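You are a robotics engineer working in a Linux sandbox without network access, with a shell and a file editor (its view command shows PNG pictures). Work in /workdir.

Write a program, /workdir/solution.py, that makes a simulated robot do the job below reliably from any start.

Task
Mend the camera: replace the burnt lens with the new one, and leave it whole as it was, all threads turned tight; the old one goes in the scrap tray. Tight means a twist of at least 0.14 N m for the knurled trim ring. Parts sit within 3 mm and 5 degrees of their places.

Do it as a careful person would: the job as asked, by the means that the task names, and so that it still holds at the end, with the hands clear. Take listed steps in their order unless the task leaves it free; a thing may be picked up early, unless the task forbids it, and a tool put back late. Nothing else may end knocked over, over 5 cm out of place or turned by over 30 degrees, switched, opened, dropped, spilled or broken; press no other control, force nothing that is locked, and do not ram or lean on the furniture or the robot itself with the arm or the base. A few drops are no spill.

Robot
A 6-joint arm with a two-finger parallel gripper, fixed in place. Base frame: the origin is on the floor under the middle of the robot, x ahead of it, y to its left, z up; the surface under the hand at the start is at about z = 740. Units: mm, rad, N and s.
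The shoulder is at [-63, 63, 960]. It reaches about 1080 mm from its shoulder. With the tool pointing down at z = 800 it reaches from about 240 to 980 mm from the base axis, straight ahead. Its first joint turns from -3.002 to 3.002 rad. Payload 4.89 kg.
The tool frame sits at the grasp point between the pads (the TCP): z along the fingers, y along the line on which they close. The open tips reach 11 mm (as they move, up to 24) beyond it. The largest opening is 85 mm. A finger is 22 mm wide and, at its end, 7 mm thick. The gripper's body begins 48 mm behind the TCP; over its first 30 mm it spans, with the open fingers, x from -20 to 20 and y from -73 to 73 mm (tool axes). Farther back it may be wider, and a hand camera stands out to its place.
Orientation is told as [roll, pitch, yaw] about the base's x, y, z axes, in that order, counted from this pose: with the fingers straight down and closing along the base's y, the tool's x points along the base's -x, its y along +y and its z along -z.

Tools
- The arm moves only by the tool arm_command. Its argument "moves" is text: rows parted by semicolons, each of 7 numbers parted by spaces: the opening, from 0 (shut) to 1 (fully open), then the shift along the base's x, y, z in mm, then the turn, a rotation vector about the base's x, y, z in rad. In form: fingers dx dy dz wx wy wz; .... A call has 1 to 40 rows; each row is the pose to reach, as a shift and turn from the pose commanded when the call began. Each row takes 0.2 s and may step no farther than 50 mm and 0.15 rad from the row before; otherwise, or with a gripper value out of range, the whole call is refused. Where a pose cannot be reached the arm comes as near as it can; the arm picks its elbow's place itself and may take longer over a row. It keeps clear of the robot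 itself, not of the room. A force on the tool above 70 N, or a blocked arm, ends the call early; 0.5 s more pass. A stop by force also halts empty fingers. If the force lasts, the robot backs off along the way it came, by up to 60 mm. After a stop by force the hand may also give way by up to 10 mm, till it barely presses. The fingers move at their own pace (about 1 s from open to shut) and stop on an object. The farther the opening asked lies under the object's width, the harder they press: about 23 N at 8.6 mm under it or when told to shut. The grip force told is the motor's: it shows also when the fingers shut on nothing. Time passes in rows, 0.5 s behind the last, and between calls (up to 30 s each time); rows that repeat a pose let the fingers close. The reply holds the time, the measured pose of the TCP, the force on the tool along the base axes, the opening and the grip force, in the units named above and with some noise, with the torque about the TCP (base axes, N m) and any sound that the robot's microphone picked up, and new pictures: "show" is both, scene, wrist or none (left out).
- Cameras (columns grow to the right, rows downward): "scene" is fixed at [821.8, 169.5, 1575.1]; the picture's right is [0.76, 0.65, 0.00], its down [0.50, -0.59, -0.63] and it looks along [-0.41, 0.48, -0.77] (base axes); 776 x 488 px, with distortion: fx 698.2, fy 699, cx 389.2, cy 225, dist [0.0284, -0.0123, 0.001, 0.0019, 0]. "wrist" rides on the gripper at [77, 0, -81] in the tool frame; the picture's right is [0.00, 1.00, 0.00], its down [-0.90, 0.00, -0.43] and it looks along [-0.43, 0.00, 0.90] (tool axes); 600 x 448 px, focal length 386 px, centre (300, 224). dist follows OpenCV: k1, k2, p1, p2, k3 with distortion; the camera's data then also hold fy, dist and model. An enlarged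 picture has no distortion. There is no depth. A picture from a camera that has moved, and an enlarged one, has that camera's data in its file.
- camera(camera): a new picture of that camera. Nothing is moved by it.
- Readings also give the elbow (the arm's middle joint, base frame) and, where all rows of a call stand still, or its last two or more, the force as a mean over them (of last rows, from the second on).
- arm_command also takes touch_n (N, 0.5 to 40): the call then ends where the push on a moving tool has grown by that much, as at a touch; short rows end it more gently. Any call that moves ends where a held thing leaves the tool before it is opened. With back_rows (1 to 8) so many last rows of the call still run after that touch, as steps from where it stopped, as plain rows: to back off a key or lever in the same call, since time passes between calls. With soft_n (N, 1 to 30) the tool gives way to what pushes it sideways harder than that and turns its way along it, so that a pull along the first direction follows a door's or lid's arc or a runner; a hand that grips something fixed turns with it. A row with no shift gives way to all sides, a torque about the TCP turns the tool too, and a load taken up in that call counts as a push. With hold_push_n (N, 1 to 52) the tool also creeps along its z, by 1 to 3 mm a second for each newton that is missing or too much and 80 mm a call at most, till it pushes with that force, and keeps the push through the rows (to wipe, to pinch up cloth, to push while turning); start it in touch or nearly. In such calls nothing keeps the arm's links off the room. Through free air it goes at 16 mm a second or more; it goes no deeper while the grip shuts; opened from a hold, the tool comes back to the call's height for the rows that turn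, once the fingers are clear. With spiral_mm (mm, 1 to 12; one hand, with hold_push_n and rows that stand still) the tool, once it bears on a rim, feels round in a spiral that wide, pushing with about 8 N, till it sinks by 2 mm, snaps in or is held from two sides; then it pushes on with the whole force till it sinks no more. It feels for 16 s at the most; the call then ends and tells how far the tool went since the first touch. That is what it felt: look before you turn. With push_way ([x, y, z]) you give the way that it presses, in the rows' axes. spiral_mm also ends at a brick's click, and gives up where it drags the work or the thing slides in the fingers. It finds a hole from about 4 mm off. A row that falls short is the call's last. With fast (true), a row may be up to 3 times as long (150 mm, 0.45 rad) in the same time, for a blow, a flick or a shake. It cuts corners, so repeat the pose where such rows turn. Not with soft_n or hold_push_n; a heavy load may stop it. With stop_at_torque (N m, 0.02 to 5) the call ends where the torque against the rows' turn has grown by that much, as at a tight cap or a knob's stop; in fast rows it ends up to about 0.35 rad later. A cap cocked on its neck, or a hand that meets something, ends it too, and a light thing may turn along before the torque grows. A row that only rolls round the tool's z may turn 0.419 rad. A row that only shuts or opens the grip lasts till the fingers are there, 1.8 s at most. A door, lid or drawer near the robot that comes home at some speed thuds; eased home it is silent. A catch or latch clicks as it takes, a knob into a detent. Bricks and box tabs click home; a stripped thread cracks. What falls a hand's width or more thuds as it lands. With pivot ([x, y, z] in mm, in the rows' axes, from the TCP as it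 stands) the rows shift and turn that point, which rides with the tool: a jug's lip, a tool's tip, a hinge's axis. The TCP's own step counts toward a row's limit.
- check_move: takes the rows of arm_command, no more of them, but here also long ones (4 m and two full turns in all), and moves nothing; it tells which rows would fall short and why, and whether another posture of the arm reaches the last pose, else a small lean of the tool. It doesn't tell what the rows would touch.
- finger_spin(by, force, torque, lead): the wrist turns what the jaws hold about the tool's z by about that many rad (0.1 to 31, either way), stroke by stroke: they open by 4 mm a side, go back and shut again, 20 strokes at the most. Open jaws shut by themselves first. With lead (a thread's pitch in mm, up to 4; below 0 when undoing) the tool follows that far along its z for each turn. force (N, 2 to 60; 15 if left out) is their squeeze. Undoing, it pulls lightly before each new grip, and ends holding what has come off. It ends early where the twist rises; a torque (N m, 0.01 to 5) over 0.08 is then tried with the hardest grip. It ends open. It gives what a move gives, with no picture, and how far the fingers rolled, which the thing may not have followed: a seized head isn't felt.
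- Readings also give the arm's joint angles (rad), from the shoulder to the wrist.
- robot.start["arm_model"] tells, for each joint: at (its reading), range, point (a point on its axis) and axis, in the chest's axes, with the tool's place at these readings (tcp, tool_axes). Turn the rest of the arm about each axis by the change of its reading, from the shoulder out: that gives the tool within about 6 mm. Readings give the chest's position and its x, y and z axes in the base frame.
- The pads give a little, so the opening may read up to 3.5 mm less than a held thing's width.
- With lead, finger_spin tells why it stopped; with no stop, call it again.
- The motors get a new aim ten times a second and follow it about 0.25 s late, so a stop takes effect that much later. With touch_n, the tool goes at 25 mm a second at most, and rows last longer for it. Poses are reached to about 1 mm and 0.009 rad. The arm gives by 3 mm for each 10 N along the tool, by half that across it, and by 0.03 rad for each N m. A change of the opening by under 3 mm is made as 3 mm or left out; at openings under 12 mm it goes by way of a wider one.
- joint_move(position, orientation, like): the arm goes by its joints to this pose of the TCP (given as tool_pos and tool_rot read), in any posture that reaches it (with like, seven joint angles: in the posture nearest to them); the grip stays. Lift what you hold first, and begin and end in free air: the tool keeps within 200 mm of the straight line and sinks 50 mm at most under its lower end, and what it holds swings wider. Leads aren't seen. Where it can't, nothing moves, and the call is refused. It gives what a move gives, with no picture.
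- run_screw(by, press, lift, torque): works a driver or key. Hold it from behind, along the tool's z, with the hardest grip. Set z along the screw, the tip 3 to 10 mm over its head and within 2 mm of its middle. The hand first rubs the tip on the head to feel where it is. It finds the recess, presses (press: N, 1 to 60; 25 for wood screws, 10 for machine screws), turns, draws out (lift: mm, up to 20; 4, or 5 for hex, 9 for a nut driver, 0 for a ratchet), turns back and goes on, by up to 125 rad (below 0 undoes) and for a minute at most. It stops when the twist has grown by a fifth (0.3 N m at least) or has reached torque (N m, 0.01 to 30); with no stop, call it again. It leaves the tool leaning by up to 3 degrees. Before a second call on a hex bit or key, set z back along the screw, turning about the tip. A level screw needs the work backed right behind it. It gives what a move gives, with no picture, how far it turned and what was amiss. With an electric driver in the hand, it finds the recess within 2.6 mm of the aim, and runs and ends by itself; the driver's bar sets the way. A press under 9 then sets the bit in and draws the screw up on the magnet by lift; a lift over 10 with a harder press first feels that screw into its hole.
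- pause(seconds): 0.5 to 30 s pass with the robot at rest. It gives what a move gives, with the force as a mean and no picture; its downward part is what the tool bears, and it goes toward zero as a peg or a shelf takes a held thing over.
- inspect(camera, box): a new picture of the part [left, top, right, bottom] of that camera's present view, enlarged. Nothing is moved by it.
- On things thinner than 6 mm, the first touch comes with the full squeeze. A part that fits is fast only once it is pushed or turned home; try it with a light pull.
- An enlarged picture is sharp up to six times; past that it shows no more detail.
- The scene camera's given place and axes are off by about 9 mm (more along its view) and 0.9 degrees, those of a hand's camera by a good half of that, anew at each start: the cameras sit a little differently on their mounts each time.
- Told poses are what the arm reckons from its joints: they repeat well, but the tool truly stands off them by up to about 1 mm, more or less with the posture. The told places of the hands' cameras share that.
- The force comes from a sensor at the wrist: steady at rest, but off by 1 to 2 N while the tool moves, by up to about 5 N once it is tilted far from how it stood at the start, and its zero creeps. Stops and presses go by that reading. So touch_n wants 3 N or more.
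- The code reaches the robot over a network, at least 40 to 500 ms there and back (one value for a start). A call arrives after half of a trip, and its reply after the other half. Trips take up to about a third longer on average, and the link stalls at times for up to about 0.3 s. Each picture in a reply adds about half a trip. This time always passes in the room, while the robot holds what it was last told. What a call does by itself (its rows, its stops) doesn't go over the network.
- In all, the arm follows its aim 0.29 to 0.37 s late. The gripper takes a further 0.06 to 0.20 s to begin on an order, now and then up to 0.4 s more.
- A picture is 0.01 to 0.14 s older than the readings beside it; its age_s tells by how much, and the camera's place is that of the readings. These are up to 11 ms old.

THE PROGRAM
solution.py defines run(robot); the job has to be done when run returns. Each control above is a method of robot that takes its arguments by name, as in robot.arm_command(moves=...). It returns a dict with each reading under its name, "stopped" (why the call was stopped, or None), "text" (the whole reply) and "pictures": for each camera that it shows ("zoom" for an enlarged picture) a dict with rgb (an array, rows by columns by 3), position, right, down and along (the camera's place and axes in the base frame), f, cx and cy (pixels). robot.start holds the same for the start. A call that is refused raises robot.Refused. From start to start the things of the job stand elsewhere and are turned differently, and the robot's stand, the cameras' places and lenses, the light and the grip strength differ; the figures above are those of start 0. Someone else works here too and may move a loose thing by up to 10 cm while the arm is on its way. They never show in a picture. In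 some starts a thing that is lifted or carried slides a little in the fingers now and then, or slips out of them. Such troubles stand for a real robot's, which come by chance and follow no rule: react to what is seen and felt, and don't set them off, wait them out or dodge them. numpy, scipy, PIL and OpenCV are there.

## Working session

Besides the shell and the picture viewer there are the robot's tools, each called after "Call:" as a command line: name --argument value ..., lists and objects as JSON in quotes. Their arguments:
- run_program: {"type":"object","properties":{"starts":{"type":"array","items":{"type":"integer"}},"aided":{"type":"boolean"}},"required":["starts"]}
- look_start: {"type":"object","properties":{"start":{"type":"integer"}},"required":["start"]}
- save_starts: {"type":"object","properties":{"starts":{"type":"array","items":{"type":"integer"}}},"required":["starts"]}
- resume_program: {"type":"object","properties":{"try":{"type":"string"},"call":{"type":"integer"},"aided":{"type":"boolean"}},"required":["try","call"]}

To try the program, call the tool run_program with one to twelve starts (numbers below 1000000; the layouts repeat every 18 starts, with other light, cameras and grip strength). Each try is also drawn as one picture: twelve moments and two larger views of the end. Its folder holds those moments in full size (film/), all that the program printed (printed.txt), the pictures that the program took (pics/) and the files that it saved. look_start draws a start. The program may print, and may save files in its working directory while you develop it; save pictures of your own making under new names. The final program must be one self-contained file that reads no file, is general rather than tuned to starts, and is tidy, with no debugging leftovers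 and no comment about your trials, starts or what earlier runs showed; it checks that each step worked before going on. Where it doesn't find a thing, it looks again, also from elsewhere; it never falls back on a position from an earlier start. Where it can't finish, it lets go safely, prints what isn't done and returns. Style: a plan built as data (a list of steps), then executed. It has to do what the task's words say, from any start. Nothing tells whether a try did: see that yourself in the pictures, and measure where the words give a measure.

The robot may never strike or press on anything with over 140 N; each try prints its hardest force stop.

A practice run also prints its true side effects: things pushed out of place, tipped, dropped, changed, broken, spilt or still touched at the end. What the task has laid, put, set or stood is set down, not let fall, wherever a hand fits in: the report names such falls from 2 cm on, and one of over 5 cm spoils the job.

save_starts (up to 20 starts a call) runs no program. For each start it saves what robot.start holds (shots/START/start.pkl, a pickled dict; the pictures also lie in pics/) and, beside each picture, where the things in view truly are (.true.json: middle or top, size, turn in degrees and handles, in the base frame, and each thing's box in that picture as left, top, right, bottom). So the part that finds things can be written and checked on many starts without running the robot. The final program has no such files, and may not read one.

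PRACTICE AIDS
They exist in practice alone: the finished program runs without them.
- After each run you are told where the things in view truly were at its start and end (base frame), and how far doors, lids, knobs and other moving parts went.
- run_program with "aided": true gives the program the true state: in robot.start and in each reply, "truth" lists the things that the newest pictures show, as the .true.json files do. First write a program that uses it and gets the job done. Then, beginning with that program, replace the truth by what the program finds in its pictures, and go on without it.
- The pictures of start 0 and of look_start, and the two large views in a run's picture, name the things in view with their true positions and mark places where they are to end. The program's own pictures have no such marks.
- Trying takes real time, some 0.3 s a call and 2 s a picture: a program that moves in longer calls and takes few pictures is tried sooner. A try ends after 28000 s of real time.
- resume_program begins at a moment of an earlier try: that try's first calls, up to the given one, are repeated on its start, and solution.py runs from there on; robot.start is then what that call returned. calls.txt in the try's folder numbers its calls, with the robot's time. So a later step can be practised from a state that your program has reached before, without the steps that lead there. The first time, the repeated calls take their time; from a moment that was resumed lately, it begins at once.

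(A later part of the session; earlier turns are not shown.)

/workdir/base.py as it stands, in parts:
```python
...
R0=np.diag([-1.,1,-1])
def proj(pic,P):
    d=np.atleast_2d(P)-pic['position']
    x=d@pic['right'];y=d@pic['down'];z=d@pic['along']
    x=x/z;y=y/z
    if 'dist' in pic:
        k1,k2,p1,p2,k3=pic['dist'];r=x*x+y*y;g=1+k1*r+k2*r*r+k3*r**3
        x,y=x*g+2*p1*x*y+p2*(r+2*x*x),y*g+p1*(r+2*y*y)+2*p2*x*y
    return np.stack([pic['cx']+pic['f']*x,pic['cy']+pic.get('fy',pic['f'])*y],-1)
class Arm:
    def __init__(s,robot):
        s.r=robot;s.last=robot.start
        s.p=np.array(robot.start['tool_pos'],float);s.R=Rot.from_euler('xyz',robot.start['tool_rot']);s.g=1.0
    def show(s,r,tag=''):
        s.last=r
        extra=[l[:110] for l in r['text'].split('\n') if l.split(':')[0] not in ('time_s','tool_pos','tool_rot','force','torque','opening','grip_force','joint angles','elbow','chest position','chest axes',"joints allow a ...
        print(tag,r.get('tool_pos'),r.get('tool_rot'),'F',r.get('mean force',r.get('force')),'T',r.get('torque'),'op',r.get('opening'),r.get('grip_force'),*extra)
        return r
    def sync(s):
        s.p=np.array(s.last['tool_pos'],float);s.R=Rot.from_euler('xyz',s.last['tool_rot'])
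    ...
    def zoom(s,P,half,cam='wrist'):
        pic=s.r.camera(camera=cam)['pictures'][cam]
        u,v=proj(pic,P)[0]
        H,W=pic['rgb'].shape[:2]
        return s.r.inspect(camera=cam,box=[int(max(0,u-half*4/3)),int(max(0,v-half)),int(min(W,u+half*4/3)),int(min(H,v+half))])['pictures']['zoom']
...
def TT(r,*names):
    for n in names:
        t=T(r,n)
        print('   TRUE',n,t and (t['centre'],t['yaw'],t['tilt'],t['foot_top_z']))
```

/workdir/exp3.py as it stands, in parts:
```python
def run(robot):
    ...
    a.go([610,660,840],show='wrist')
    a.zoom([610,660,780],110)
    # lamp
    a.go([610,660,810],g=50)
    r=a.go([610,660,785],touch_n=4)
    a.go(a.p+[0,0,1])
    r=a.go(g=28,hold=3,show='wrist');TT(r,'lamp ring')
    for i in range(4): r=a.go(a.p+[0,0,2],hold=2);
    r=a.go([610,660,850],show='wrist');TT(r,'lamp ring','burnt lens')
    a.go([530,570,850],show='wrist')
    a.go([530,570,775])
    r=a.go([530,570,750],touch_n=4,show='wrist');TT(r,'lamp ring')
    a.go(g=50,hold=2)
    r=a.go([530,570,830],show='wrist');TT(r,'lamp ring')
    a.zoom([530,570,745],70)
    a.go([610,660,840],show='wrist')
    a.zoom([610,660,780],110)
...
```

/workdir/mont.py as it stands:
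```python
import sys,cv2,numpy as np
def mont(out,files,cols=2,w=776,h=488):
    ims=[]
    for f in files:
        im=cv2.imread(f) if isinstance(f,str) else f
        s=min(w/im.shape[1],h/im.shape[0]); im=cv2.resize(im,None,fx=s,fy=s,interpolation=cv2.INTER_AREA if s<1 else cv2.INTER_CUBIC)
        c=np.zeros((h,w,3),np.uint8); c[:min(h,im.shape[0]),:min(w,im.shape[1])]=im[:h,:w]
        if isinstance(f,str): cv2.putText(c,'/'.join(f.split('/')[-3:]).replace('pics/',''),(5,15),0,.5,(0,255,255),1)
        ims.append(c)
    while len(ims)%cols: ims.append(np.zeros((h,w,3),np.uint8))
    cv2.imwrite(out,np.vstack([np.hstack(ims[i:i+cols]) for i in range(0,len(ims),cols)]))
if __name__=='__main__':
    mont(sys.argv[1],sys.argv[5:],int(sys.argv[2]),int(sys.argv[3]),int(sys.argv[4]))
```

```bash
cd /workdir; cat $(ls -d runs/* | tail -1)/printed.txt | grep -v "^go.*[0-9]$" | sed 's/stopped in row.*/TOUCH/' | cut -c1-260
```

```text
   TRUE new lens ([515.0, 496.0, 752.0], -35.0, 0, [740.0, 764.0])
   TRUE new lens ([515.0, 496.0, 819.0], -35.0, 0, [807.0, 831.0])
   TRUE new lens ([610.0, 660.0, 820.0], -90.0, 0, [808.0, 832.0])
[3, 0] [613.1, 659.8, 802.6] [0.0, 0.005, -0.003] F [-0.2, 0.0, 0.5] T [0.03, -0.06, 0.02] op 14.0 22.8 TOUCH
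   TRUE new lens ([613.0, 660.0, 782.0], -90.0, 1, [770.0, 794.0])
[2, 0] [612.4, 660.4, 802.5] [0.0, 0.005, -0.003] F [-0.8, 0.4, -0.8] T [-0.03, -0.15, 0.01] op 14.0 23.0 TOUCH
   TRUE new lens ([612.0, 660.0, 782.0], -90.0, 1, [769.0, 794.0])
[1.5, 0] [610.6, 659.9, 800.2] [0.0, 0.005, -0.003] F [-0.2, 0.0, -0.6] T [0.01, -0.06, 0.0] op 14.0 23.1 TOUCH
   TRUE new lens ([611.0, 660.0, 780.0], -90.0, 0, [768.0, 792.0])
[1, 0] [611.0, 660.4, 799.9] [-0.002, 0.007, -0.004] F [-0.5, -0.7, -0.1] T [0.12, -0.08, 0.0] op 14.0 22.6 TOUCH
   TRUE new lens ([611.0, 660.0, 780.0], -90.0, 0, [768.0, 792.0])
[0, 2] [610.8, 661.1, 801.0] [-0.002, 0.005, -0.003] F [0.1, -0.8, -0.7] T [-0.03, -0.02, -0.01] op 14.0 23.2 TOUCH
   TRUE new lens ([610.0, 661.0, 781.0], -90.0, 0, [769.0, 793.0])
[0, 1] [610.2, 661.1, 801.6] [0.0, 0.005, -0.001] F [-0.9, -0.2, -1.7] T [0.04, -0.14, 0.0] op 14.0 22.7 TOUCH
   TRUE new lens ([610.0, 661.0, 782.0], -90.0, 0, [770.0, 794.0])
[0, 0] [610.0, 660.5, 799.8] [-0.002, 0.005, -0.003] F [-0.6, 0.1, -0.8] T [-0.01, -0.1, 0.0] op 14.0 22.9 TOUCH
   TRUE new lens ([610.0, 660.0, 780.0], -90.0, 0, [768.0, 792.0])
   TRUE new lens ([610.0, 660.0, 778.0], -90.0, 0, [766.0, 790.0])
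   TRUE new lens ([610.0, 660.0, 778.0], -90.0, 0, [766.0, 790.0])
   TRUE new lens ([610.0, 660.0, 778.0], -90.0, 0, [766.0, 790.0])
   TRUE new lens ([610.0, 660.0, 778.0], -90.0, 0, [766.0, 790.0])
   TRUE new lens ([610.0, 660.0, 778.0], -90.0, 0, [766.0, 790.0])
   TRUE lamp ring ([610.0, 660.0, 820.0], 0.0, 0, [816.0, 824.0])
[3, 0] [612.3, 659.7, 814.0] [0.0, 0.002, -0.004] F [-0.4, -0.5, -1.0] T [0.08, -0.07, 0.01] op 38.0 21.3 TOUCH
   TRUE lamp ring ([613.0, 660.0, 794.0], 0.0, 7, [787.0, 800.0])
   TRUE new lens ([610.0, 660.0, 778.0], -90.0, 0, [766.0, 790.0])
[2, 0] [612.3, 659.6, 813.0] [0.0, 0.002, -0.004] F [-0.5, 0.3, -0.6] T [-0.03, -0.08, 0.0] op 38.0 21.7 TOUCH
   TRUE lamp ring ([612.0, 660.0, 793.0], 0.0, 17, [783.0, 802.0])
   TRUE new lens ([610.0, 660.0, 778.0], -90.0, 0, [766.0, 790.0])
[1, 0] [611.1, 660.3, 807.1] [0.001, 0.002, -0.004] F [-0.9, 0.4, 0.0] T [-0.02, -0.14, 0.02] op 38.0 21.5 TOUCH
   TRUE lamp ring ([611.0, 660.0, 787.0], 0.0, 17, [778.0, 796.0])
   TRUE new lens ([611.0, 660.0, 778.0], -90.0, 0, [766.0, 790.0])
[0, 2] [610.2, 661.4, 807.5] [0.0, 0.002, -0.002] F [-0.7, -0.4, 0.1] T [0.01, -0.16, 0.0] op 38.0 21.1 TOUCH
   TRUE lamp ring ([610.0, 661.0, 788.0], 0.0, 15, [779.0, 797.0])
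   TRUE new lens ([610.0, 661.0, 778.0], -90.0, 2, [766.0, 791.0])
[0, 0] [610.0, 660.4, 806.2] [0.001, 0.002, -0.002] F [-0.1, -0.3, -1.0] T [0.04, -0.02, 0.02] op 38.0 21.6 TOUCH
   TRUE lamp ring ([610.0, 661.0, 786.0], 0.0, 14, [778.0, 795.0])
   TRUE new lens ([610.0, 660.0, 778.0], -90.0, 0, [766.0, 790.0])
   TRUE lamp ring ([609.0, 660.0, 776.0], 1.0, 0, [772.0, 780.0])
   TRUE clear dome ([611.0, 660.0, 841.0], 0.0, 0, [821.0, 861.0])
[4, 0] [614.1, 659.8, 808.4] [0.0, 0.002, -0.003] F [-0.6, 0.4, 0.3] T [-0.06, -0.09, 0.01] op 45.5 16.9 TOUCH
   TRUE clear dome ([615.0, 660.0, 799.0], 0.0, 3, [778.0, 821.0])
[2, 0] [612.0, 660.4, 808.4] [0.002, 0.002, -0.002] F [0.2, -0.5, 0.1] T [0.1, 0.02, 0.01] op 45.5 17.0 TOUCH
   TRUE clear dome ([613.0, 660.0, 799.0], 0.0, 4, [778.0, 821.0])
[1, 0] [610.9, 660.4, 807.3] [0.002, 0.002, -0.003] F [-0.2, -0.4, -0.4] T [0.07, -0.05, 0.01] op 45.5 17.3 TOUCH
   TRUE clear dome ([613.0, 660.0, 798.0], 0.0, 10, [774.0, 822.0])
[0, 0] [610.1, 659.5, 804.4] [0.002, 0.002, -0.003] F [0.4, -0.2, -0.7] T [0.04, 0.05, 0.0] op 45.5 16.6 TOUCH
   TRUE clear dome ([611.0, 660.0, 796.0], 0.0, 2, [775.0, 817.0])
   TRUE clear dome ([611.0, 660.0, 792.0], -1.0, 0, [772.0, 811.0])
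   TRUE knurled trim ring ([563.0, 561.0, 747.0], 166.0, 0, [740.0, 754.0])
go [609.3, 660.4, 795.5] [0.0, 0.002, -0.004] F [-0.1, 0.6, 0.7] T [-0.08, -0.07, 0.02] op 47.6 0.5 TOUCH
   TRUE knurled trim ring ([563.0, 561.0, 747.0], 166.0, 0, [740.0, 754.0])
spin [608.9, 659.8, 795.4] [0.002, 0.017, -1.931] F [-0.42, 0.03, -0.08] T [0.0, -0.1, -0.01] op 69.9 0.2 fingers rolled: 17.628 strokes: 7
   TRUE knurled trim ring ([563.0, 561.0, 747.0], 166.0, 0, [740.0, 754.0])
spin [609.4, 658.7, 798.0] [0.005, 0.026, -1.934] F [-0.53, -0.58, 0.1] T [0.08, -0.1, -0.01] op 69.9 0.1 fingers rolled: 15.708 strokes: 6
   TRUE knurled trim ring ([563.0, 561.0, 747.0], 166.0, 0, [740.0, 754.0])
spin [611.6, 657.2, 803.3] [0.002, 0.038, -1.939] F [-1.39, 0.65, 0.05] T [-0.05, -0.18, -0.01] op 69.2 0.0 fingers rolled: 15.708 strokes: 6
   TRUE knurled trim ring ([563.0, 561.0, 747.0], 166.0, 0, [740.0, 754.0])
```

```bash
cd /workdir; cat > exp5.py <<'E'
import json
class Slip(Exception): pass
def run(robot):
    a=Arm(robot)
    log=[]
    known={}
    m=robot.start['pictures']['wrist']
    def upd(r,tag):
        for t in r.get('truth') or []:
            o=known.get(t['name'])
            if o and 'centre' in t and t['name']!=held[0] and np.linalg.norm(np.subtract(o['centre'],t['centre']))>6: print('  MOVED',tag,t['name'],o['centre'],t['centre'],t['yaw'],t['tilt'],'tool',a.p.round())
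            known[t['name']]=t
    held=[None]
    def show(r,tag=''):
        a.last=r; upd(r,tag)
        if r['stopped'] and 'as much as was asked' not in r['stopped']: print(tag,'STOP',r['stopped'],r['tool_pos'],r['opening'])
        for l in r['text'].split('\n'):
            if 'sound' in l or 'heard' in l or 'reach' in l: print('  ',tag,l[:150])
        return r
    a.show=show
    def zoom(P,rad,tag):
        Rt=a.R.as_matrix()@R0
        pic=dict(position=a.p+Rt@[77,0,-80.5],right=Rt@[0,1,0],down=Rt@[-.9024,0,-.4308],along=Rt@[-.4308,0,.9024],f=386.5,cx=300,cy=224)
        u,v=proj(pic,P)[0];h=386.5*rad/((P-pic['position'])@pic['along'])
        r=robot.inspect(camera='wrist',box=[int(max(0,u-h*4/3)),int(max(0,v-h)),int(min(600,u+h*4/3)),int(min(448,v+h))])
        upd(r,tag);keep(r,tag);return r
    def keep(r,tag):
        for k,p in r['pictures'].items():
            n=len(log)
            cv2.imwrite(f'd{n:03d}.png',p['rgb'][...,::-1])
            log.append(dict(tag=tag,cam=k,file=f'd{n:03d}.png',pic={q:(v.tolist() if hasattr(v,'tolist') else v) for q,v in p.items() if q!='rgb'},truth=dict(known),tool_pos=a.last['tool_pos'],tool_rot=a.last['tool_rot'],opening=a.last['opening']))
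    def look(tag):
        r=robot.camera(camera='wrist');upd(r,tag);keep(r,tag);return r
    def go(p=None,**k):
        if p is not None: a.sync() if not k.pop('nosync',False) else None; a.R=Rot.from_euler('z',a.R.as_euler('xyz')[2]) if False else a.R
        if k.get('yaw') is None: k['yaw']=yaw[0]
        yaw[0]=k['yaw']
        r=a.go(p,**k)
        if held[0] and r['stopped'] and 'as much as' not in r['stopped']: raise Slip()
        return r
    yaw=[0.]
    def rel(tag):
        t=known[held[0]];print('  ',tag,held[0],'rel',np.subtract(t['centre'],a.last['tool_pos']).round(1),'yaw',t['yaw'],'tilt',t['tilt'],'op',a.last['opening'],a.last['grip_force'])
    upd(robot.start,'start')
    C=np.array(known['clear dome']['centre'][:2])
    L=np.array(known['new lens']['centre'][:2]);Tr=np.array(known['wdc scrap']['top'][:2])
    spots=[]
    for i in range(3):
        best=None
        for x in range(-250,200,10):
            for y in range(-230,0,10):
                q=C+[x,y]
                if np.linalg.norm(q-[60,0])>870 or (x>50 and y>-140) or np.hypot(x,y)<115 or np.linalg.norm(q-L)<75 or np.linalg.norm(q-Tr)<130 or any(np.linalg.norm(q-s)<85 for s in spots) or x<-200: continue
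                if best is None or np.hypot(x,y)<np.linalg.norm(best-C): best=q
        spots.append(best)
    P={'knurled trim ring':(59,14,21.0,72,48),'clear dome':(46,39.5,28,65,36),'lamp ring':(38,8,23.8,52,28),'burnt lens':(14,24,34,28,0),'new lens':(14,24,34,28,0)}
    def inhand(tag):
        t=known[held[0]];zoom(a.p+[0,0,-P[held[0]][2]+P[held[0]][1]/2],45 if 'lens' not in held[0] else 28,tag);rel(tag)
    def pick(name,inside=False):
        w,h,gz,go_,gc=P[name]
        for k in range(4):
            t=known[name];c=np.array(t['centre'][:2]);z=t['foot_top_z'][0]
            y=0 if name!='new lens' else np.radians((t['yaw']+45)%90-45)
            go([*a.p[:2],850]);go([*c,850],yaw=y,g=go_);look('over '+name)
            if np.linalg.norm(known[name]['centre'][:2]-c)>2: continue
            if not inside:
                go([*c,z+h+35]);zoom(np.array([*c,z+h/2]),45,'near '+name)
                if np.linalg.norm(known[name]['centre'][:2]-c)>2: continue
            if known[name]['tilt']>10: print('TIPPED',known[name]);raise SystemExit
            break
        go([*c,z+gz+(0 if not inside or name!='knurled trim ring' else -1.5)],hold=1)
        go(g=gc,hold=3);held[0]=name
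        if inside and name=='knurled trim ring':
            for i in range(3):
                r=robot.finger_spin(by=-25,force=30,lead=-1.5);show(r,'spin');print('  spin',r['tool_pos'],r['tool_rot'],r['fingers rolled'],r['strokes'],r['opening'],r['grip_force'])
                if r['stopped']: break
            a.sync();yaw[0]=r['tool_rot'][2];j=r['joint angles'];full=j[0]-j[6]
        inhand('gripped')
        go([*c,850]);inhand('lifted')
        if inside and name=='knurled trim ring':
            go(yaw=full/2);go(yaw=0)
    def place(xy,z,push=0):
        name=held[0];w,h,gz,go_,gc=P[name]
        go([*xy,850],yaw=0);inhand('carried')
        t=known[name];off=np.subtract(t['centre'][:2],a.last['tool_pos'][:2]);off[np.abs(off)<1]=0
        go([*(xy-off),(z+gz+10) if z<750 else {'new lens':815,'lamp ring':818,'clear dome':822,'knurled trim ring':836}[name]],hold=1)
        go([*(xy-off),a.p[2]],hold=1);inhand('low')
        r=go([*(xy-off),z+gz-8],touch_n=4);inhand('down')
        if push: a.go(a.p-[0,0,push],hold=2);inhand('pushed');a.go(a.p+[0,0,push-1],hold=1)
        if name=='knurled trim ring' and z>750:
            for i in range(3):
                r=robot.finger_spin(by=20,force=30,lead=1.5,torque=.25);show(r,'spin');print('  spin',r['text'].replace('\n',' | '))
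                if r['stopped']: break
            a.sync();yaw[0]=r['tool_rot'][2];held[0]=None
            look('tight');print(known[name])
            go([*xy,850],g=80);return
        held[0]=None
        go(g=go_,hold=2);go([*xy,850]);look('placed '+name);print('  placed',name,known[name]['centre'],known[name]['yaw'],known[name]['tilt'])
    try:
        mid=C+[-70,-110]
        go([*mid,960]);look('survey')
        for y,z in ((0,870),(-1.5,840),(0,840),(1.5,840),(3.0,840),(1.5,870)):
            if y==0 and z==870: go([*C,z],yaw=y);look('first')
            else: go([*C,z],yaw=y)
            zoom(np.array([*C,755]),75,'cal')
        def job(name,inside,xy,z,push=0):
            for k in range(3):
                try:
                    pick(name,inside);place(xy,z,push);return
                except Slip:
                    print('SLIP',name,a.last['tool_pos']);held[0]=None;a.sync();a.g=1
                    a.go([*a.p[:2],860]);look('slip');r=robot.camera(camera='scene');upd(r,'slip');keep(r,'slip');print(known[name]);inside=False
        job('knurled trim ring',True,spots[0],740)
        job('clear dome',True,spots[1],740)
        job('lamp ring',True,spots[2],740)
        job('burnt lens',True,np.array(known['wdc scrap']['top'][:2]),744)
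        r=robot.camera(camera='scene');upd(r,'apart');keep(r,'apart')
        go([*mid,960]);look('survey2')
        go([*C,850]);zoom(np.array([*C,768]),45,'socket')
        job('new lens',False,C,766,5)
        job('lamp ring',False,C,772)
        job('clear dome',False,C,772)
        job('knurled trim ring',False,C,770)
        look('end')
    except SystemExit: pass
    finally:
        json.dump(log,open('log.json','w'))
E
cat base.py exp5.py > solution.py
```

```text
(no output)
```

Call:
run_program --starts '[1,14]' --aided true

```text
start 1: the program ran to its end; ended at 267 s after 179 calls; force stops 0; side effects: none; picture: runs/007_start1/film.png
truly, at the start (base frame, mm): new lens middle [495.0, 491.0, 752.0], turned -85.0 degrees; lamp ring middle [510.0, 660.0, 776.0], turned 0.0 degrees; clear dome middle [510.0, 660.0, 792.0], turned 0.0 degrees; knurled trim ring middle [510.0, 660.0, 774.0], turned 0.0 degrees; burnt lens middle [510.0, 660.0, 778.0], turned 0.0 degrees; wdc scrap top [340.0, 710.0, 744.0], turned 0.0 degrees; keypad case middle [-20.0, 650.0, 750.0], turned 0.0 degrees; keypad board middle [160.0, 590.0, 764.0], turned 0.0 degrees; switch plate middle [160.0, 670.0, 756.0], turned 0.0 degrees; plate holder middle [160.0, 670.0, 747.0], turned 0.0 degrees; volume knob middle [160.0, 745.0, 753.0], turned 0.0 degrees; leaflet middle [-20.0, 949.0, 873.0], turned 0.0 degrees; scrap tray middle [340.0, 710.0, 753.0], turned 0.0 degrees
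truly, at the end (base frame, mm): new lens middle [510.0, 660.0, 778.0], turned -90.0 degrees; lamp ring middle [510.0, 660.0, 776.0], turned 11.0 degrees; clear dome middle [505.0, 550.0, 760.0], turned -11.0 degrees; knurled trim ring middle [504.0, 550.0, 747.0], turned -94.0 degrees; scrap tray middle [340.0, 710.0, 753.0], turned 0.0 degrees; camera parts holder middle [695.0, 680.0, 743.0], turned 0.0 degrees; leaflet middle [573.0, 938.0, 873.0], turned -2.0 degrees; switch plate middle [160.0, 670.0, 756.0], turned 0.0 degrees; keypad board middle [160.0, 590.0, 764.0], turned 0.0 degrees; plate holder middle [160.0, 670.0, 747.0], turned 0.0 degrees
d new lens rel [  0.3  -0.4 -21.8] yaw -84.0 tilt 0 op 14.1 41.7
   carried new lens rel [  0.7  -0.2 -21.5] yaw -90.0 tilt 0 op 14.1 41.8
   low new lens rel [  0.8  -0.5 -21.9] yaw -90.0 tilt 0 op 14.1 41.9
   down new lens rel [  0.   -0.4 -21.4] yaw -90.0 tilt 0 op 14.1 41.5
   pushed new lens rel [ -0.1   0.5 -21.4] yaw -90.0 tilt 0 op 14.1 42.4
  placed new lens [510.0, 660.0, 778.0] -90.0 0
   gripped lamp ring rel [  0.7  -0.4 -20. ] yaw 0.0 tilt 0 op 38.1 35.5
   lifted lamp ring rel [  1.   0. -20.] yaw 0.0 tilt 0 op 38.1 34.9
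   carried lamp ring rel [  0.6  -0.4 -19.6] yaw 1.0 tilt 0 op 38.1 35.3
   low lamp ring rel [  0.9  -0.6 -20.2] yaw 0.0 tilt 0 op 38.1 35.2
   down lamp ring rel [  0.7   0.2 -19.9] yaw 0.0 tilt 0 op 38.1 35.3
  placed lamp ring [511.0, 660.0, 776.0] 0.0 0
   gripped clear dome rel [ 0.   0.  -8.6] yaw 0.0 tilt 0 op 43.7 39.2
   lifted clear dome rel [ 0.5 -0.2 -8.3] yaw -1.0 tilt 0 op 43.7 39.0
   carried clear dome rel [ 0.9  0.1 -9.4] yaw -1.0 tilt 0 op 43.7 38.9
   low clear dome rel [ 0.1 -0.5 -8.7] yaw -1.0 tilt 0 op 43.7 38.7
   down clear dome rel [-0.2 -0.4 -8.4] yaw -1.0 tilt 0 op 46.2 41.6
  MOVED go clear dome [510.0, 660.0, 799.0] [508.0, 661.0, 792.0] -1.0 0 tool [510. 660. 807.]
  placed clear dome [508.0, 661.0, 792.0] -1.0 0
   gripped knurled trim ring rel [ -0.1  -0.5 -14.2] yaw 180.0 tilt 0 op 58.8 38.4
   lifted knurled trim ring rel [ -0.6   0.1 -13.7] yaw 180.0 tilt 1 op 58.8 38.8
   carried knurled trim ring rel [ -0.8   0.2 -14.5] yaw 180.0 tilt 0 op 58.8 38.7
   low knurled trim ring rel [ -0.8  -0.1 -14.7] yaw 180.0 tilt 0 op 58.8 38.6
   down knurled trim ring rel [ -0.7   0.1 -13.6] yaw 180.0 tilt 2 op 58.8 39.5
  MOVED spin clear dome [509.0, 661.0, 792.0] [505.0, 550.0, 760.0] -11.0 137 tool [510. 660. 805.]
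spin STOP the grip shut on nothing [509.4, 660.2, 804.2] 14.1
  spin time_s: 264.3 | tool_pos: [509.4, 660.2, 804.2] | tool_rot: [-0.009, -0.002, 1.229] | force: [0.7, -0.1, 0.0] | mean force: [0.66, -0.21, 0.82] | torque: [0.04, -0.03, 0.0] | opening: 14.1 | grip_force: 41.9 | joint angles: [0.806, 0.909, 0.0, 1.122, 2.039, 1.58, -0.422] | elbow: [287.0, 247.0, 1221.0] | chest position: [0.0, -0.1, 959.9] | chest axes: [[1.0, 0.0, 0.0], [0.0, 1.0, 0.0], [0.0, 0.0, 1.0]] | fingers rolled: 1.92 | strokes: 2 | stopped: the grip shut on nothing
{'name': 'knurled trim ring', 'centre': [504.0, 550.0, 747.0], 'size': [59.0, 59.0, 14.0], 'yaw': -94.0, 'tilt': 180, 'foot_top_z': [740.0, 754.0]}

start 14: the program ran to its end; ended at 472 s after 181 calls; force stops 0; side effects: none; picture: runs/007_start14/film.png
truly, at the start (base frame, mm): new lens middle [456.0, 645.0, 752.0], turned -51.0 degrees; lamp ring middle [560.0, 760.0, 776.0], turned 0.0 degrees; clear dome middle [560.0, 760.0, 792.0], turned 0.0 degrees; knurled trim ring middle [560.0, 760.0, 774.0], turned 0.0 degrees; burnt lens middle [560.0, 760.0, 778.0], turned 0.0 degrees; wdc scrap top [390.0, 810.0, 744.0], turned 0.0 degrees
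truly, at the end (base frame, mm): new lens middle [560.0, 760.0, 778.0], turned -90.0 degrees; lamp ring middle [560.0, 760.0, 776.0], turned -79.0 degrees; clear dome middle [559.0, 759.0, 792.0], turned -51.0 degrees; knurled trim ring middle [560.0, 760.0, 775.0], turned -4.0 degrees; burnt lens middle [391.0, 810.0, 756.0], turned 0.0 degrees; wdc scrap top [390.0, 810.0, 744.0], turned 0.0 degrees; scrap tray middle [390.0, 810.0, 753.0], turned 0.0 degrees; camera parts holder middle [745.0, 780.0, 743.0], turned 0.0 degrees; leaflet middle [475.0, 1032.0, 873.0], turned 5.0 degrees; switch plate middle [210.0, 770.0, 756.0], turned 0.0 degrees; keypad board middle [210.0, 690.0, 764.0], turned 0.0 degrees; plate holder middle [210.0, 770.0, 747.0], turned 0.0 degrees; volume knob middle [210.0, 845.0, 753.0], turned 0.0 degrees
25.3
   low lamp ring rel [ -0.5  -0.6 -18.8] yaw 0.0 tilt 1 op 38.0 25.2
   down lamp ring rel [ -0.5   0.1 -19.2] yaw 0.0 tilt 0 op 38.0 25.2
  placed lamp ring [560.0, 760.0, 776.0] 0.0 0
   gripped clear dome rel [-0.6 -0.1 -8.7] yaw -7.0 tilt 0 op 44.5 20.5
   lifted clear dome rel [-0.2  0.2 -8.5] yaw -7.0 tilt 0 op 44.5 21.0
   carried clear dome rel [ 0.  0. -9.] yaw -11.0 tilt 0 op 43.9 19.5
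   low clear dome rel [-0.4  0.2 -9.1] yaw -10.0 tilt 0 op 43.9 20.2
   down clear dome rel [ 0.4 -0.4 -8.6] yaw -11.0 tilt 0 op 43.9 20.2
  placed clear dome [560.0, 760.0, 792.0] -11.0 0
   gripped knurled trim ring rel [  0.1   0.  -13.8] yaw -180.0 tilt 0 op 58.8 26.1
   lifted knurled trim ring rel [  0.1  -0.3 -13.7] yaw -180.0 tilt 0 op 58.8 25.6
   carried knurled trim ring rel [  0.3   0.2 -13.7] yaw -180.0 tilt 0 op 58.8 26.3
   low knurled trim ring rel [  0.2  -0.2 -13.5] yaw -180.0 tilt 0 op 58.8 25.3
   down knurled trim ring rel [  0.5   0.1 -12.4] yaw -175.0 tilt 7 op 58.8 26.0
  spin time_s: 323.7 | tool_pos: [562.7, 761.2, 806.0] | tool_rot: [-0.01, 0.004, -1.747] | force: [-0.6, 0.8, -0.3] | mean force: [-1.02, 0.25, -0.25] | torque: [-0.11, -0.05, 0.02] | opening: 73.6 | grip_force: 0.1 | joint angles: [0.836, 1.312, 0.0, 0.309, 1.62, 1.56, 2.583] | elbow: [330.0, 310.1, 1067.8] | chest position: [-0.0, 0.1, 959.8] | chest axes: [[1.0, 0.0, 0.0], [0.0, 1.0, 0.0], [0.0, 0.0, 1.0]] | fingers rolled: 17.453 | strokes: 7
  spin time_s: 389.3 | tool_pos: [558.7, 760.6, 806.5] | tool_rot: [-0.002, 0.012, -2.08] | force: [0.3, 0.1, -0.5] | mean force: [0.14, 0.08, 0.1] | torque: [0.0, 0.06, 0.01] | opening: 66.4 | grip_force: 0.1 | joint angles: [0.841, 1.272, 0.0, 0.396, 1.679, 1.566, 2.922] | elbow: [326.1, 306.9, 1085.0] | chest position: [-0.0, 0.1, 959.8] | chest axes: [[1.0, 0.0, 0.0], [0.0, 1.0, 0.0], [0.0, 0.0, 1.0]] | fingers rolled: 12.566 | strokes: 6
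  spin time_s: 469.2 | tool_pos: [558.9, 759.9, 813.9] | tool_rot: [0.003, 0.011, -1.465] | force: [-0.1, 0.3, -0.4] | mean force: [-0.26, 0.62, -0.03] | torque: [-0.04, 0.0, 0.01] | opening: 66.4 | grip_force: 0.0 | joint angles: [0.84, 1.269, 0.0, 0.384, 1.662, 1.566, 2.306] | elbow: [325.1, 306.9, 1087.1] | chest position: [-0.0, 0.1, 959.8] | chest axes: [[1.0, 0.0, 0.0], [0.0, 1.0, 0.0], [0.0, 0.0, 1.0]] | fingers rolled: 15.341 | strokes: 7
{'name': 'knurled trim ring', 'centre': [560.0, 760.0, 775.0], 'size': [59.0, 59.0, 14.0], 'yaw': -4.0, 'tilt': 0, 'foot_top_z': [768.0, 782.0]}
```

```bash
cd /workdir; ls runs; ls $(ls -d runs/* | tail -1) | head -8; for d in $(ls -d runs/* | tail -2); do echo $d; cat $d/printed.txt | cut -c1-170 | grep -v -e gripped -e ' low ' -e lifted; done
```

```text
002_start1
003_start0
004_start0
005_start0
006_start0
007_start1
007_start14
calls.txt
d000.png
d001.png
d002.png
d003.png
d004.png
d005.png
d006.png
runs/007_start1
  MOVED go leaflet [-20.0, 949.0, 873.0] [573.0, 938.0, 873.0] -2.0 0 tool [440. 550. 960.]
spin STOP it has come off its thread and is still held [510.4, 659.8, 796.1] 58.8
  spin [510.4, 659.8, 796.1] [0.002, 0.002, -2.798] -12.915 5 58.8 41.1
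   carried knurled trim ring rel [  0.6   0.5 -14.4] yaw 179.0 tilt 0 op 58.8 40.9
   down knurled trim ring rel [  0.6  -0.4 -14.7] yaw 180.0 tilt 0 op 58.8 41.0
  placed knurled trim ring [410.0, 600.0, 747.0] 180.0 0
   carried clear dome rel [ 0.1  0.  -9.2] yaw 0.0 tilt 1 op 43.7 39.0
   down clear dome rel [-0.5  0.2 -8.4] yaw 0.0 tilt 0 op 43.7 39.3
  placed clear dome [549.0, 550.0, 760.0] 0.0 0
   carried lamp ring rel [  0.3   0.2 -19.9] yaw 0.0 tilt 0 op 38.1 34.6
   down lamp ring rel [ -0.4  -0.3 -19.8] yaw 0.0 tilt 0 op 38.1 35.1
  placed lamp ring [420.0, 510.0, 744.0] 0.0 0
  MOVED go leaflet [573.0, 938.0, 873.0] [-20.0, 949.0, 873.0] 0.0 0 tool [340. 710. 850.]
  MOVED carried leaflet [-20.0, 949.0, 873.0] [573.0, 938.0, 873.0] -2.0 0 tool [340. 710. 850.]
  MOVED carried leaflet [573.0, 938.0, 873.0] [-20.0, 949.0, 873.0] 0.0 0 tool [340. 710. 850.]
   carried burnt lens rel [ -0.4   0.2 -22.4] yaw 0.0 tilt 0 op 14.1 41.4
  MOVED go leaflet [-20.0, 949.0, 873.0] [573.0, 938.0, 873.0] -2.0 0 tool [340. 710. 788.]
  MOVED go leaflet [573.0, 938.0, 873.0] [-20.0, 949.0, 873.0] 0.0 0 tool [340. 710. 788.]
  MOVED go leaflet [-20.0, 949.0, 873.0] [573.0, 938.0, 873.0] -2.0 0 tool [340. 710. 788.]
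  MOVED go leaflet [573.0, 938.0, 873.0] [-20.0, 949.0, 873.0] 0.0 0 tool [340. 710. 788.]
  MOVED go leaflet [-20.0, 949.0, 873.0] [573.0, 938.0, 873.0] -2.0 0 tool [340. 710. 770.]
  MOVED go leaflet [573.0, 938.0, 873.0] [-20.0, 949.0, 873.0] 0.0 0 tool [340. 710. 770.]
  MOVED down leaflet [-20.0, 949.0, 873.0] [573.0, 938.0, 873.0] -2.0 0 tool [340. 710. 778.]
  MOVED down leaflet [573.0, 938.0, 873.0] [-20.0, 949.0, 873.0] 0.0 0 tool [340. 710. 778.]
   down burnt lens rel [ -0.1  -0.3 -21.9] yaw 0.0 tilt 0 op 14.1 41.9
  MOVED go leaflet [-20.0, 949.0, 873.0] [573.0, 938.0, 873.0] -2.0 0 tool [340. 710. 778.]
  MOVED go leaflet [573.0, 938.0, 873.0] [-20.0, 949.0, 873.0] 0.0 0 tool [340. 710. 778.]
  MOVED go leaflet [-20.0, 949.0, 873.0] [573.0, 938.0, 873.0] -2.0 0 tool [340. 710. 850.]
  MOVED go leaflet [573.0, 938.0, 873.0] [-20.0, 949.0, 873.0] 0.0 0 tool [340. 710. 850.]
  MOVED placed burnt lens leaflet [-20.0, 949.0, 873.0] [573.0, 938.0, 873.0] -2.0 0 tool [340. 710. 850.]
  MOVED placed burnt lens leaflet [573.0, 938.0, 873.0] [-20.0, 949.0, 873.0] 0.0 0 tool [340. 710. 850.]
  placed burnt lens [340.0, 710.0, 756.0] 0.0 0
  MOVED apart leaflet [-20.0, 949.0, 873.0] [573.0, 938.0, 873.0] -2.0 0 tool [340. 710. 850.]
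  MOVED apart leaflet [573.0, 938.0, 873.0] [-20.0, 949.0, 873.0] 0.0 0 tool [340. 710. 850.]
  MOVED go leaflet [-20.0, 949.0, 873.0] [573.0, 938.0, 873.0] -2.0 0 tool [440. 550. 960.]
   carried new lens rel [  0.7  -0.2 -21.5] yaw -90.0 tilt 0 op 14.1 41.8
   down new lens rel [  0.   -0.4 -21.4] yaw -90.0 tilt 0 op 14.1 41.5
   pushed new lens rel [ -0.1   0.5 -21.4] yaw -90.0 tilt 0 op 14.1 42.4
  placed new lens [510.0, 660.0, 778.0] -90.0 0
   carried lamp ring rel [  0.6  -0.4 -19.6] yaw 1.0 tilt 0 op 38.1 35.3
   down lamp ring rel [  0.7   0.2 -19.9] yaw 0.0 tilt 0 op 38.1 35.3
  placed lamp ring [511.0, 660.0, 776.0] 0.0 0
   carried clear dome rel [ 0.9  0.1 -9.4] yaw -1.0 tilt 0 op 43.7 38.9
   down clear dome rel [-0.2 -0.4 -8.4] yaw -1.0 tilt 0 op 46.2 41.6
  MOVED go clear dome [510.0, 660.0, 799.0] [508.0, 661.0, 792.0] -1.0 0 tool [510. 660. 807.]
  placed clear dome [508.0, 661.0, 792.0] -1.0 0
   carried knurled trim ring rel [ -0.8   0.2 -14.5] yaw 180.0 tilt 0 op 58.8 38.7
   down knurled trim ring rel [ -0.7   0.1 -13.6] yaw 180.0 tilt 2 op 58.8 39.5
  MOVED spin clear dome [509.0, 661.0, 792.0] [505.0, 550.0, 760.0] -11.0 137 tool [510. 660. 805.]
spin STOP the grip shut on nothing [509.4, 660.2, 804.2] 14.1
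  spin time_s: 264.3 | tool_pos: [509.4, 660.2, 804.2] | tool_rot: [-0.009, -0.002, 1.229] | force: [0.7, -0.1, 0.0] | mean force: [0.66, -0.21, 0.82] | torque: [0.04, -0
{'name': 'knurled trim ring', 'centre': [504.0, 550.0, 747.0], 'size': [59.0, 59.0, 14.0], 'yaw': -94.0, 'tilt': 180, 'foot_top_z': [740.0, 754.0]}
runs/007_start14
spin STOP it has come off its thread and is still held [559.9, 759.6, 796.1] 58.8
  spin [559.9, 759.6, 796.1] [-0.014, 0.012, -2.785] -12.915 5 58.8 27.1
   carried knurled trim ring rel [ -0.1  -0.5 -14.3] yaw -179.0 tilt 1 op 58.8 27.0
   down knurled trim ring rel [ -0.2  -0.8 -14.3] yaw -180.0 tilt 0 op 58.8 26.3
  placed knurled trim ring [600.0, 650.0, 747.0] -180.0 0
   carried clear dome rel [ 0.9  0.  -8.2] yaw -7.0 tilt 0 op 44.5 25.7
   down clear dome rel [ 0.2 -0.1 -8. ] yaw -7.0 tilt 0 op 44.5 25.0
  placed clear dome [530.0, 600.0, 760.0] -7.0 0
   carried lamp ring rel [ -0.3   0.4 -19.6] yaw 0.0 tilt 0 op 38.0 23.4
   down lamp ring rel [ -0.4  -0.4 -20. ] yaw 0.0 tilt 0 op 38.0 23.4
  placed lamp ring [680.0, 610.0, 744.0] 0.0 0
  MOVED go leaflet [475.0, 1032.0, 873.0] [30.0, 1049.0, 873.0] 0.0 0 tool [390. 810. 850.]
  MOVED carried leaflet [30.0, 1049.0, 873.0] [475.0, 1032.0, 873.0] 5.0 0 tool [390. 810. 850.]
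  MOVED carried leaflet [475.0, 1032.0, 873.0] [30.0, 1049.0, 873.0] 0.0 0 tool [390. 810. 850.]
   carried burnt lens rel [ -1.1  -0.4 -21.9] yaw 0.0 tilt 0 op 14.0 27.1
  MOVED go leaflet [30.0, 1049.0, 873.0] [475.0, 1032.0, 873.0] 5.0 0 tool [391. 810. 788.]
  MOVED go leaflet [475.0, 1032.0, 873.0] [30.0, 1049.0, 873.0] 0.0 0 tool [391. 810. 788.]
  MOVED go leaflet [30.0, 1049.0, 873.0] [475.0, 1032.0, 873.0] 5.0 0 tool [391. 810. 788.]
  MOVED go leaflet [475.0, 1032.0, 873.0] [30.0, 1049.0, 873.0] 0.0 0 tool [391. 810. 788.]
  MOVED go leaflet [30.0, 1049.0, 873.0] [475.0, 1032.0, 873.0] 5.0 0 tool [391. 810. 770.]
  MOVED go leaflet [475.0, 1032.0, 873.0] [30.0, 1049.0, 873.0] 0.0 0 tool [391. 810. 770.]
  MOVED down leaflet [30.0, 1049.0, 873.0] [475.0, 1032.0, 873.0] 5.0 0 tool [391. 810. 778.]
  MOVED down leaflet [475.0, 1032.0, 873.0] [30.0, 1049.0, 873.0] 0.0 0 tool [391. 810. 778.]
   down burnt lens rel [ -0.3  -0.1 -22.4] yaw 0.0 tilt 0 op 14.0 26.8
  MOVED go leaflet [30.0, 1049.0, 873.0] [475.0, 1032.0, 873.0] 5.0 0 tool [391. 810. 778.]
  MOVED go leaflet [475.0, 1032.0, 873.0] [30.0, 1049.0, 873.0] 0.0 0 tool [391. 810. 778.]
  MOVED go leaflet [30.0, 1049.0, 873.0] [475.0, 1032.0, 873.0] 5.0 0 tool [390. 810. 850.]
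  MOVED go leaflet [475.0, 1032.0, 873.0] [30.0, 1049.0, 873.0] 0.0 0 tool [390. 810. 850.]
  MOVED placed burnt lens leaflet [30.0, 1049.0, 873.0] [475.0, 1032.0, 873.0] 5.0 0 tool [390. 810. 850.]
  MOVED placed burnt lens leaflet [475.0, 1032.0, 873.0] [30.0, 1049.0, 873.0] 0.0 0 tool [390. 810. 850.]
  placed burnt lens [391.0, 810.0, 756.0] 0.0 0
  MOVED apart leaflet [30.0, 1049.0, 873.0] [475.0, 1032.0, 873.0] 5.0 0 tool [390. 810. 850.]
  MOVED apart leaflet [475.0, 1032.0, 873.0] [30.0, 1049.0, 873.0] 0.0 0 tool [390. 810. 850.]
  MOVED go leaflet [30.0, 1049.0, 873.0] [475.0, 1032.0, 873.0] 5.0 0 tool [490. 650. 960.]
   carried new lens rel [ -0.5  -0.7 -22.1] yaw -90.0 tilt 0 op 14.0 26.5
   down new lens rel [  0.5  -0.2 -21.3] yaw -90.0 tilt 0 op 14.0 26.5
   pushed new lens rel [  0.5  -0.2 -21.3] yaw -90.0 tilt 0 op 14.0 26.6
  placed new lens [561.0, 760.0, 778.0] -90.0 0
   carried lamp ring rel [  0.   -0.4 -19.5] yaw 0.0 tilt 1 op 38.0 25.3
   down lamp ring rel [ -0.5   0.1 -19.2] yaw 0.0 tilt 0 op 38.0 25.2
  placed lamp ring [560.0, 760.0, 776.0] 0.0 0
   carried clear dome rel [ 0.  0. -9.] yaw -11.0 tilt 0 op 43.9 19.5
   down clear dome rel [ 0.4 -0.4 -8.6] yaw -11.0 tilt 0 op 43.9 20.2
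  placed clear dome [560.0, 760.0, 792.0] -11.0 0
   carried knurled trim ring rel [  0.3   0.2 -13.7] yaw -180.0 tilt 0 op 58.8 26.3
   down knurled trim ring rel [  0.5   0.1 -12.4] yaw -175.0 tilt 7 op 58.8 26.0
  spin time_s: 323.7 | tool_pos: [562.7, 761.2, 806.0] | tool_rot: [-0.01, 0.004, -1.747] | force: [-0.6, 0.8, -0.3] | mean force: [-1.02, 0.25, -0.25] | torque: [-0.11, 
  spin time_s: 389.3 | tool_pos: [558.7, 760.6, 806.5] | tool_rot: [-0.002, 0.012, -2.08] | force: [0.3, 0.1, -0.5] | mean force: [0.14, 0.08, 0.1] | torque: [0.0, 0.06, 
  spin time_s: 469.2 | tool_pos: [558.9, 759.9, 813.9] | tool_rot: [0.003, 0.011, -1.465] | force: [-0.1, 0.3, -0.4] | mean force: [-0.26, 0.62, -0.03] | torque: [-0.04, 
{'name': 'knurled trim ring', 'centre': [560.0, 760.0, 775.0], 'size': [59.0, 59.0, 14.0], 'yaw': -4.0, 'tilt': 0, 'foot_top_z': [768.0, 782.0]}
```

```bash
cd /workdir; cat > data.py <<'E'
import json,cv2,numpy as np,glob
def load(run):
    L=json.load(open(f'runs/{run}/log.json'))
    for e in L:
        e['path']=f'runs/{run}/'+e['file']
    return L
def pic(e):
    p={k:(np.array(v) if isinstance(v,list) else v) for k,v in e['pic'].items()}
    p['rgb']=cv2.imread(e['path'])[...,::-1].copy()
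    return p
E
python3 - <<'E'
from data import *
from mont import mont
A=load('007_start1');B=load('007_start14')
print([(i,e['tag']) for i,e in enumerate(A)])
f=lambda L,t:[e['path'] for e in L if e['tag']==t]
mont('pics/m.png',f(A,'low')[-1:]+f(A,'down')[-2:]+f(B,'low')[-1:]+f(B,'down')[-1:]+f(B,'near knurled trim ring')+f(B,'cal')[:3],3,520,388)
E
```

```text
[(0, 'survey'), (1, 'first'), (2, 'cal'), (3, 'cal'), (4, 'cal'), (5, 'cal'), (6, 'cal'), (7, 'cal'), (8, 'over knurled trim ring'), (9, 'gripped'), (10, 'lifted'), (11, 'carried'), (12, 'low'), (13, 'down'), (14, 'placed knurled trim ring'), (15, 'over clear dome'), (16, 'gripped'), (17, 'lifted'), (18, 'carried'), (19, 'low'), (20, 'down'), (21, 'placed clear dome'), (22, 'over lamp ring'), (23, 'gripped'), (24, 'lifted'), (25, 'carried'), (26, 'low'), (27, 'down'), (28, 'placed lamp ring'), (29, 'over burnt lens'), (30, 'gripped'), (31, 'lifted'), (32, 'carried'), (33, 'low'), (34, 'down'), (35, 'placed burnt lens'), (36, 'apart'), (37, 'survey2'), (38, 'socket'), (39, 'over new lens'), (40, 'near new lens'), (41, 'gripped'), (42, 'lifted'), (43, 'carried'), (44, 'low'), (45, 'down'), (46, 'pushed'), (47, 'placed new lens'), (48, 'over lamp ring'), (49, 'near lamp ring'), (50, 'gripped'), (51, 'lifted'), (52, 'carried'), (53, 'low'), (54, 'down'), (55, 'placed lamp ring'), (56, 'over clear dome'), (57, 'near clear dome'), (58, 'gripped'), (59, 'lifted'), (60, 'carried'), (61, 'low'), (62, 'down'), (63, 'placed clear dome'), (64, 'over knurled trim ring'), (65, 'near knurled trim ring'), (66, 'gripped'), (67, 'lifted'), (68, 'carried'), (69, 'low'), (70, 'down'), (71, 'tight'), (72, 'end')]
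```

View /workdir/pics/m.png

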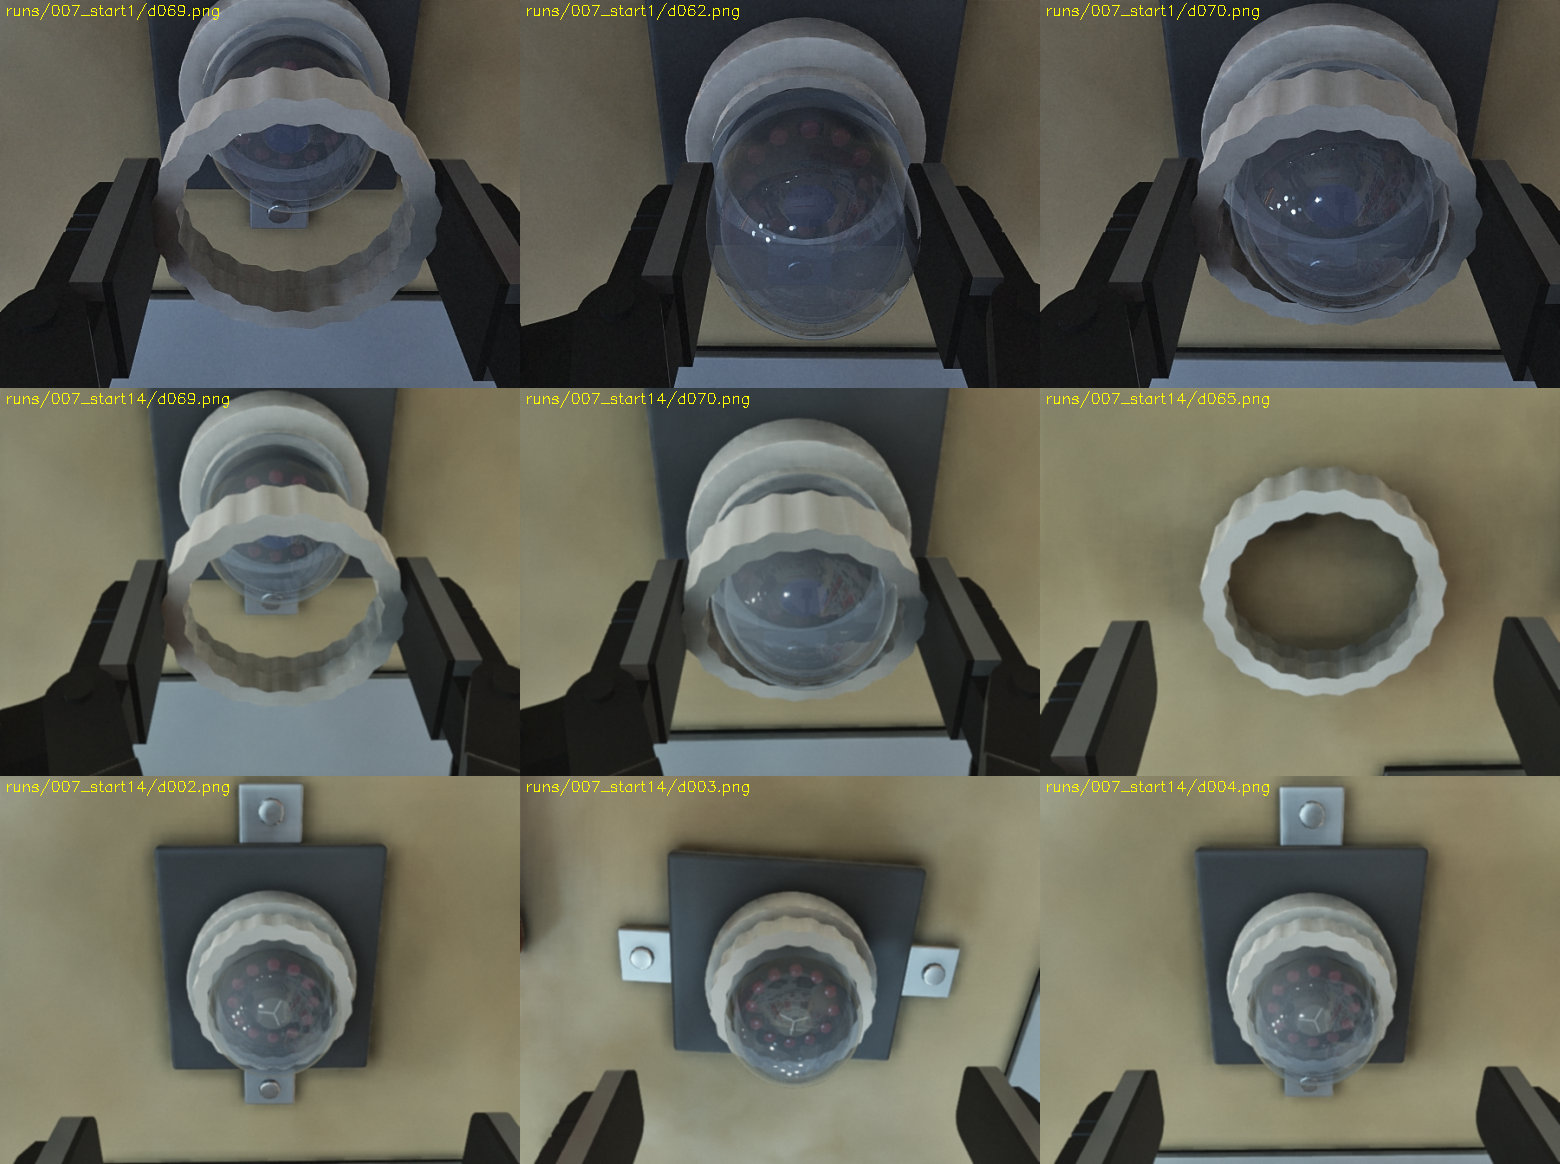

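```bash
cd /workdir; cat > vis.py <<'E'
import cv2
import numpy as np
from scipy.optimize import least_squares
from scipy.spatial.transform import Rotation

UP = np.array([0.0, 0.0, 1.0])


def unit(v):
    return v / np.maximum(np.linalg.norm(v, axis=-1, keepdims=True), 1e-9)


class View:
    """A picture with its camera; `fix` corrects the told pose (shift and turn in camera axes)."""

    def __init__(self, picture, fix=np.zeros(6)):
        self.rgb = np.asarray(picture["rgb"], np.float32)
        self.smooth = cv2.GaussianBlur(self.rgb, (0, 0), 0.8)
        self.told_eye = np.array(picture["position"], float)
        self.told_axes = Rotation.from_matrix(
            np.array([picture[k] for k in ("right", "down", "along")], float)).as_matrix()
        self.focal = np.array([picture["f"], picture.get("fy", picture["f"])], float)
        self.centre = np.array([picture["cx"], picture["cy"]], float) - 0.5
        self.dist = np.array(picture.get("dist", np.zeros(5)), float)
        self.correct(fix)

    def correct(self, fix):
        self.eye = self.told_eye + fix[:3] @ self.told_axes
        self.axes = Rotation.from_rotvec(fix[3:]).as_matrix() @ self.told_axes

    def project(self, points):
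        local = (np.asarray(points, float) - self.eye) @ self.axes.T
        xy = local[..., :2] / np.maximum(local[..., 2:], 1.0)
        if self.dist.any():
            k1, k2, p1, p2, k3 = self.dist
            x, y = xy[..., 0], xy[..., 1]
            r = np.minimum(x * x + y * y, 1.5)
            g = 1 + r * (k1 + r * (k2 + r * k3))
            xy = np.stack([x * g + 2 * p1 * x * y + p2 * (r + 2 * x * x),
                           y * g + p1 * (r + 2 * y * y) + 2 * p2 * x * y], -1)
        return xy * self.focal + self.centre

    def inside(self, uv, margin=2):
        size = np.array(self.rgb.shape[1::-1])
        return ((uv >= margin) & (uv <= size - 1 - margin)).all(-1)

    def sample(self, uv, image=None):
        image = self.smooth if image is None else image
        grid = uv.reshape(len(uv), -1, 2).astype(np.float32)
        values = cv2.remap(image, grid, None, cv2.INTER_LINEAR, borderMode=cv2.BORDER_REPLICATE)
        return values.reshape(uv.shape[:-1] + image.shape[2:])
E
python3 - <<'E'
from vis import *
from data import *
from mont import mont
A=load('007_start14')
ims=[]
for i,z in ((4,748),(4,781),(38,772),(38,762),(65,754),(49,747)):
    e=A[i];v=View(pic(e))
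    c={65:e['truth']['knurled trim ring']['centre'],49:e['truth']['lamp ring']['centre']}.get(i,[560,760])
    s=np.arange(-52,52,.2)
    X,Y=np.meshgrid(c[0]+s,c[1]-s)
    im=v.sample(v.project(np.stack([X,Y,X*0+z],-1)),v.rgb).astype(np.uint8)[...,::-1].copy()
    for k in range(-50,51,10):
        p=int((k+52)/.2);cv2.line(im,(p,0),(p,520),(0,120,0),1);cv2.line(im,(0,p),(520,p),(0,120,0),1)
    ims.append(im)
mont('pics/m.png',ims,3,520,520)
E
```

```text
(no output)
```

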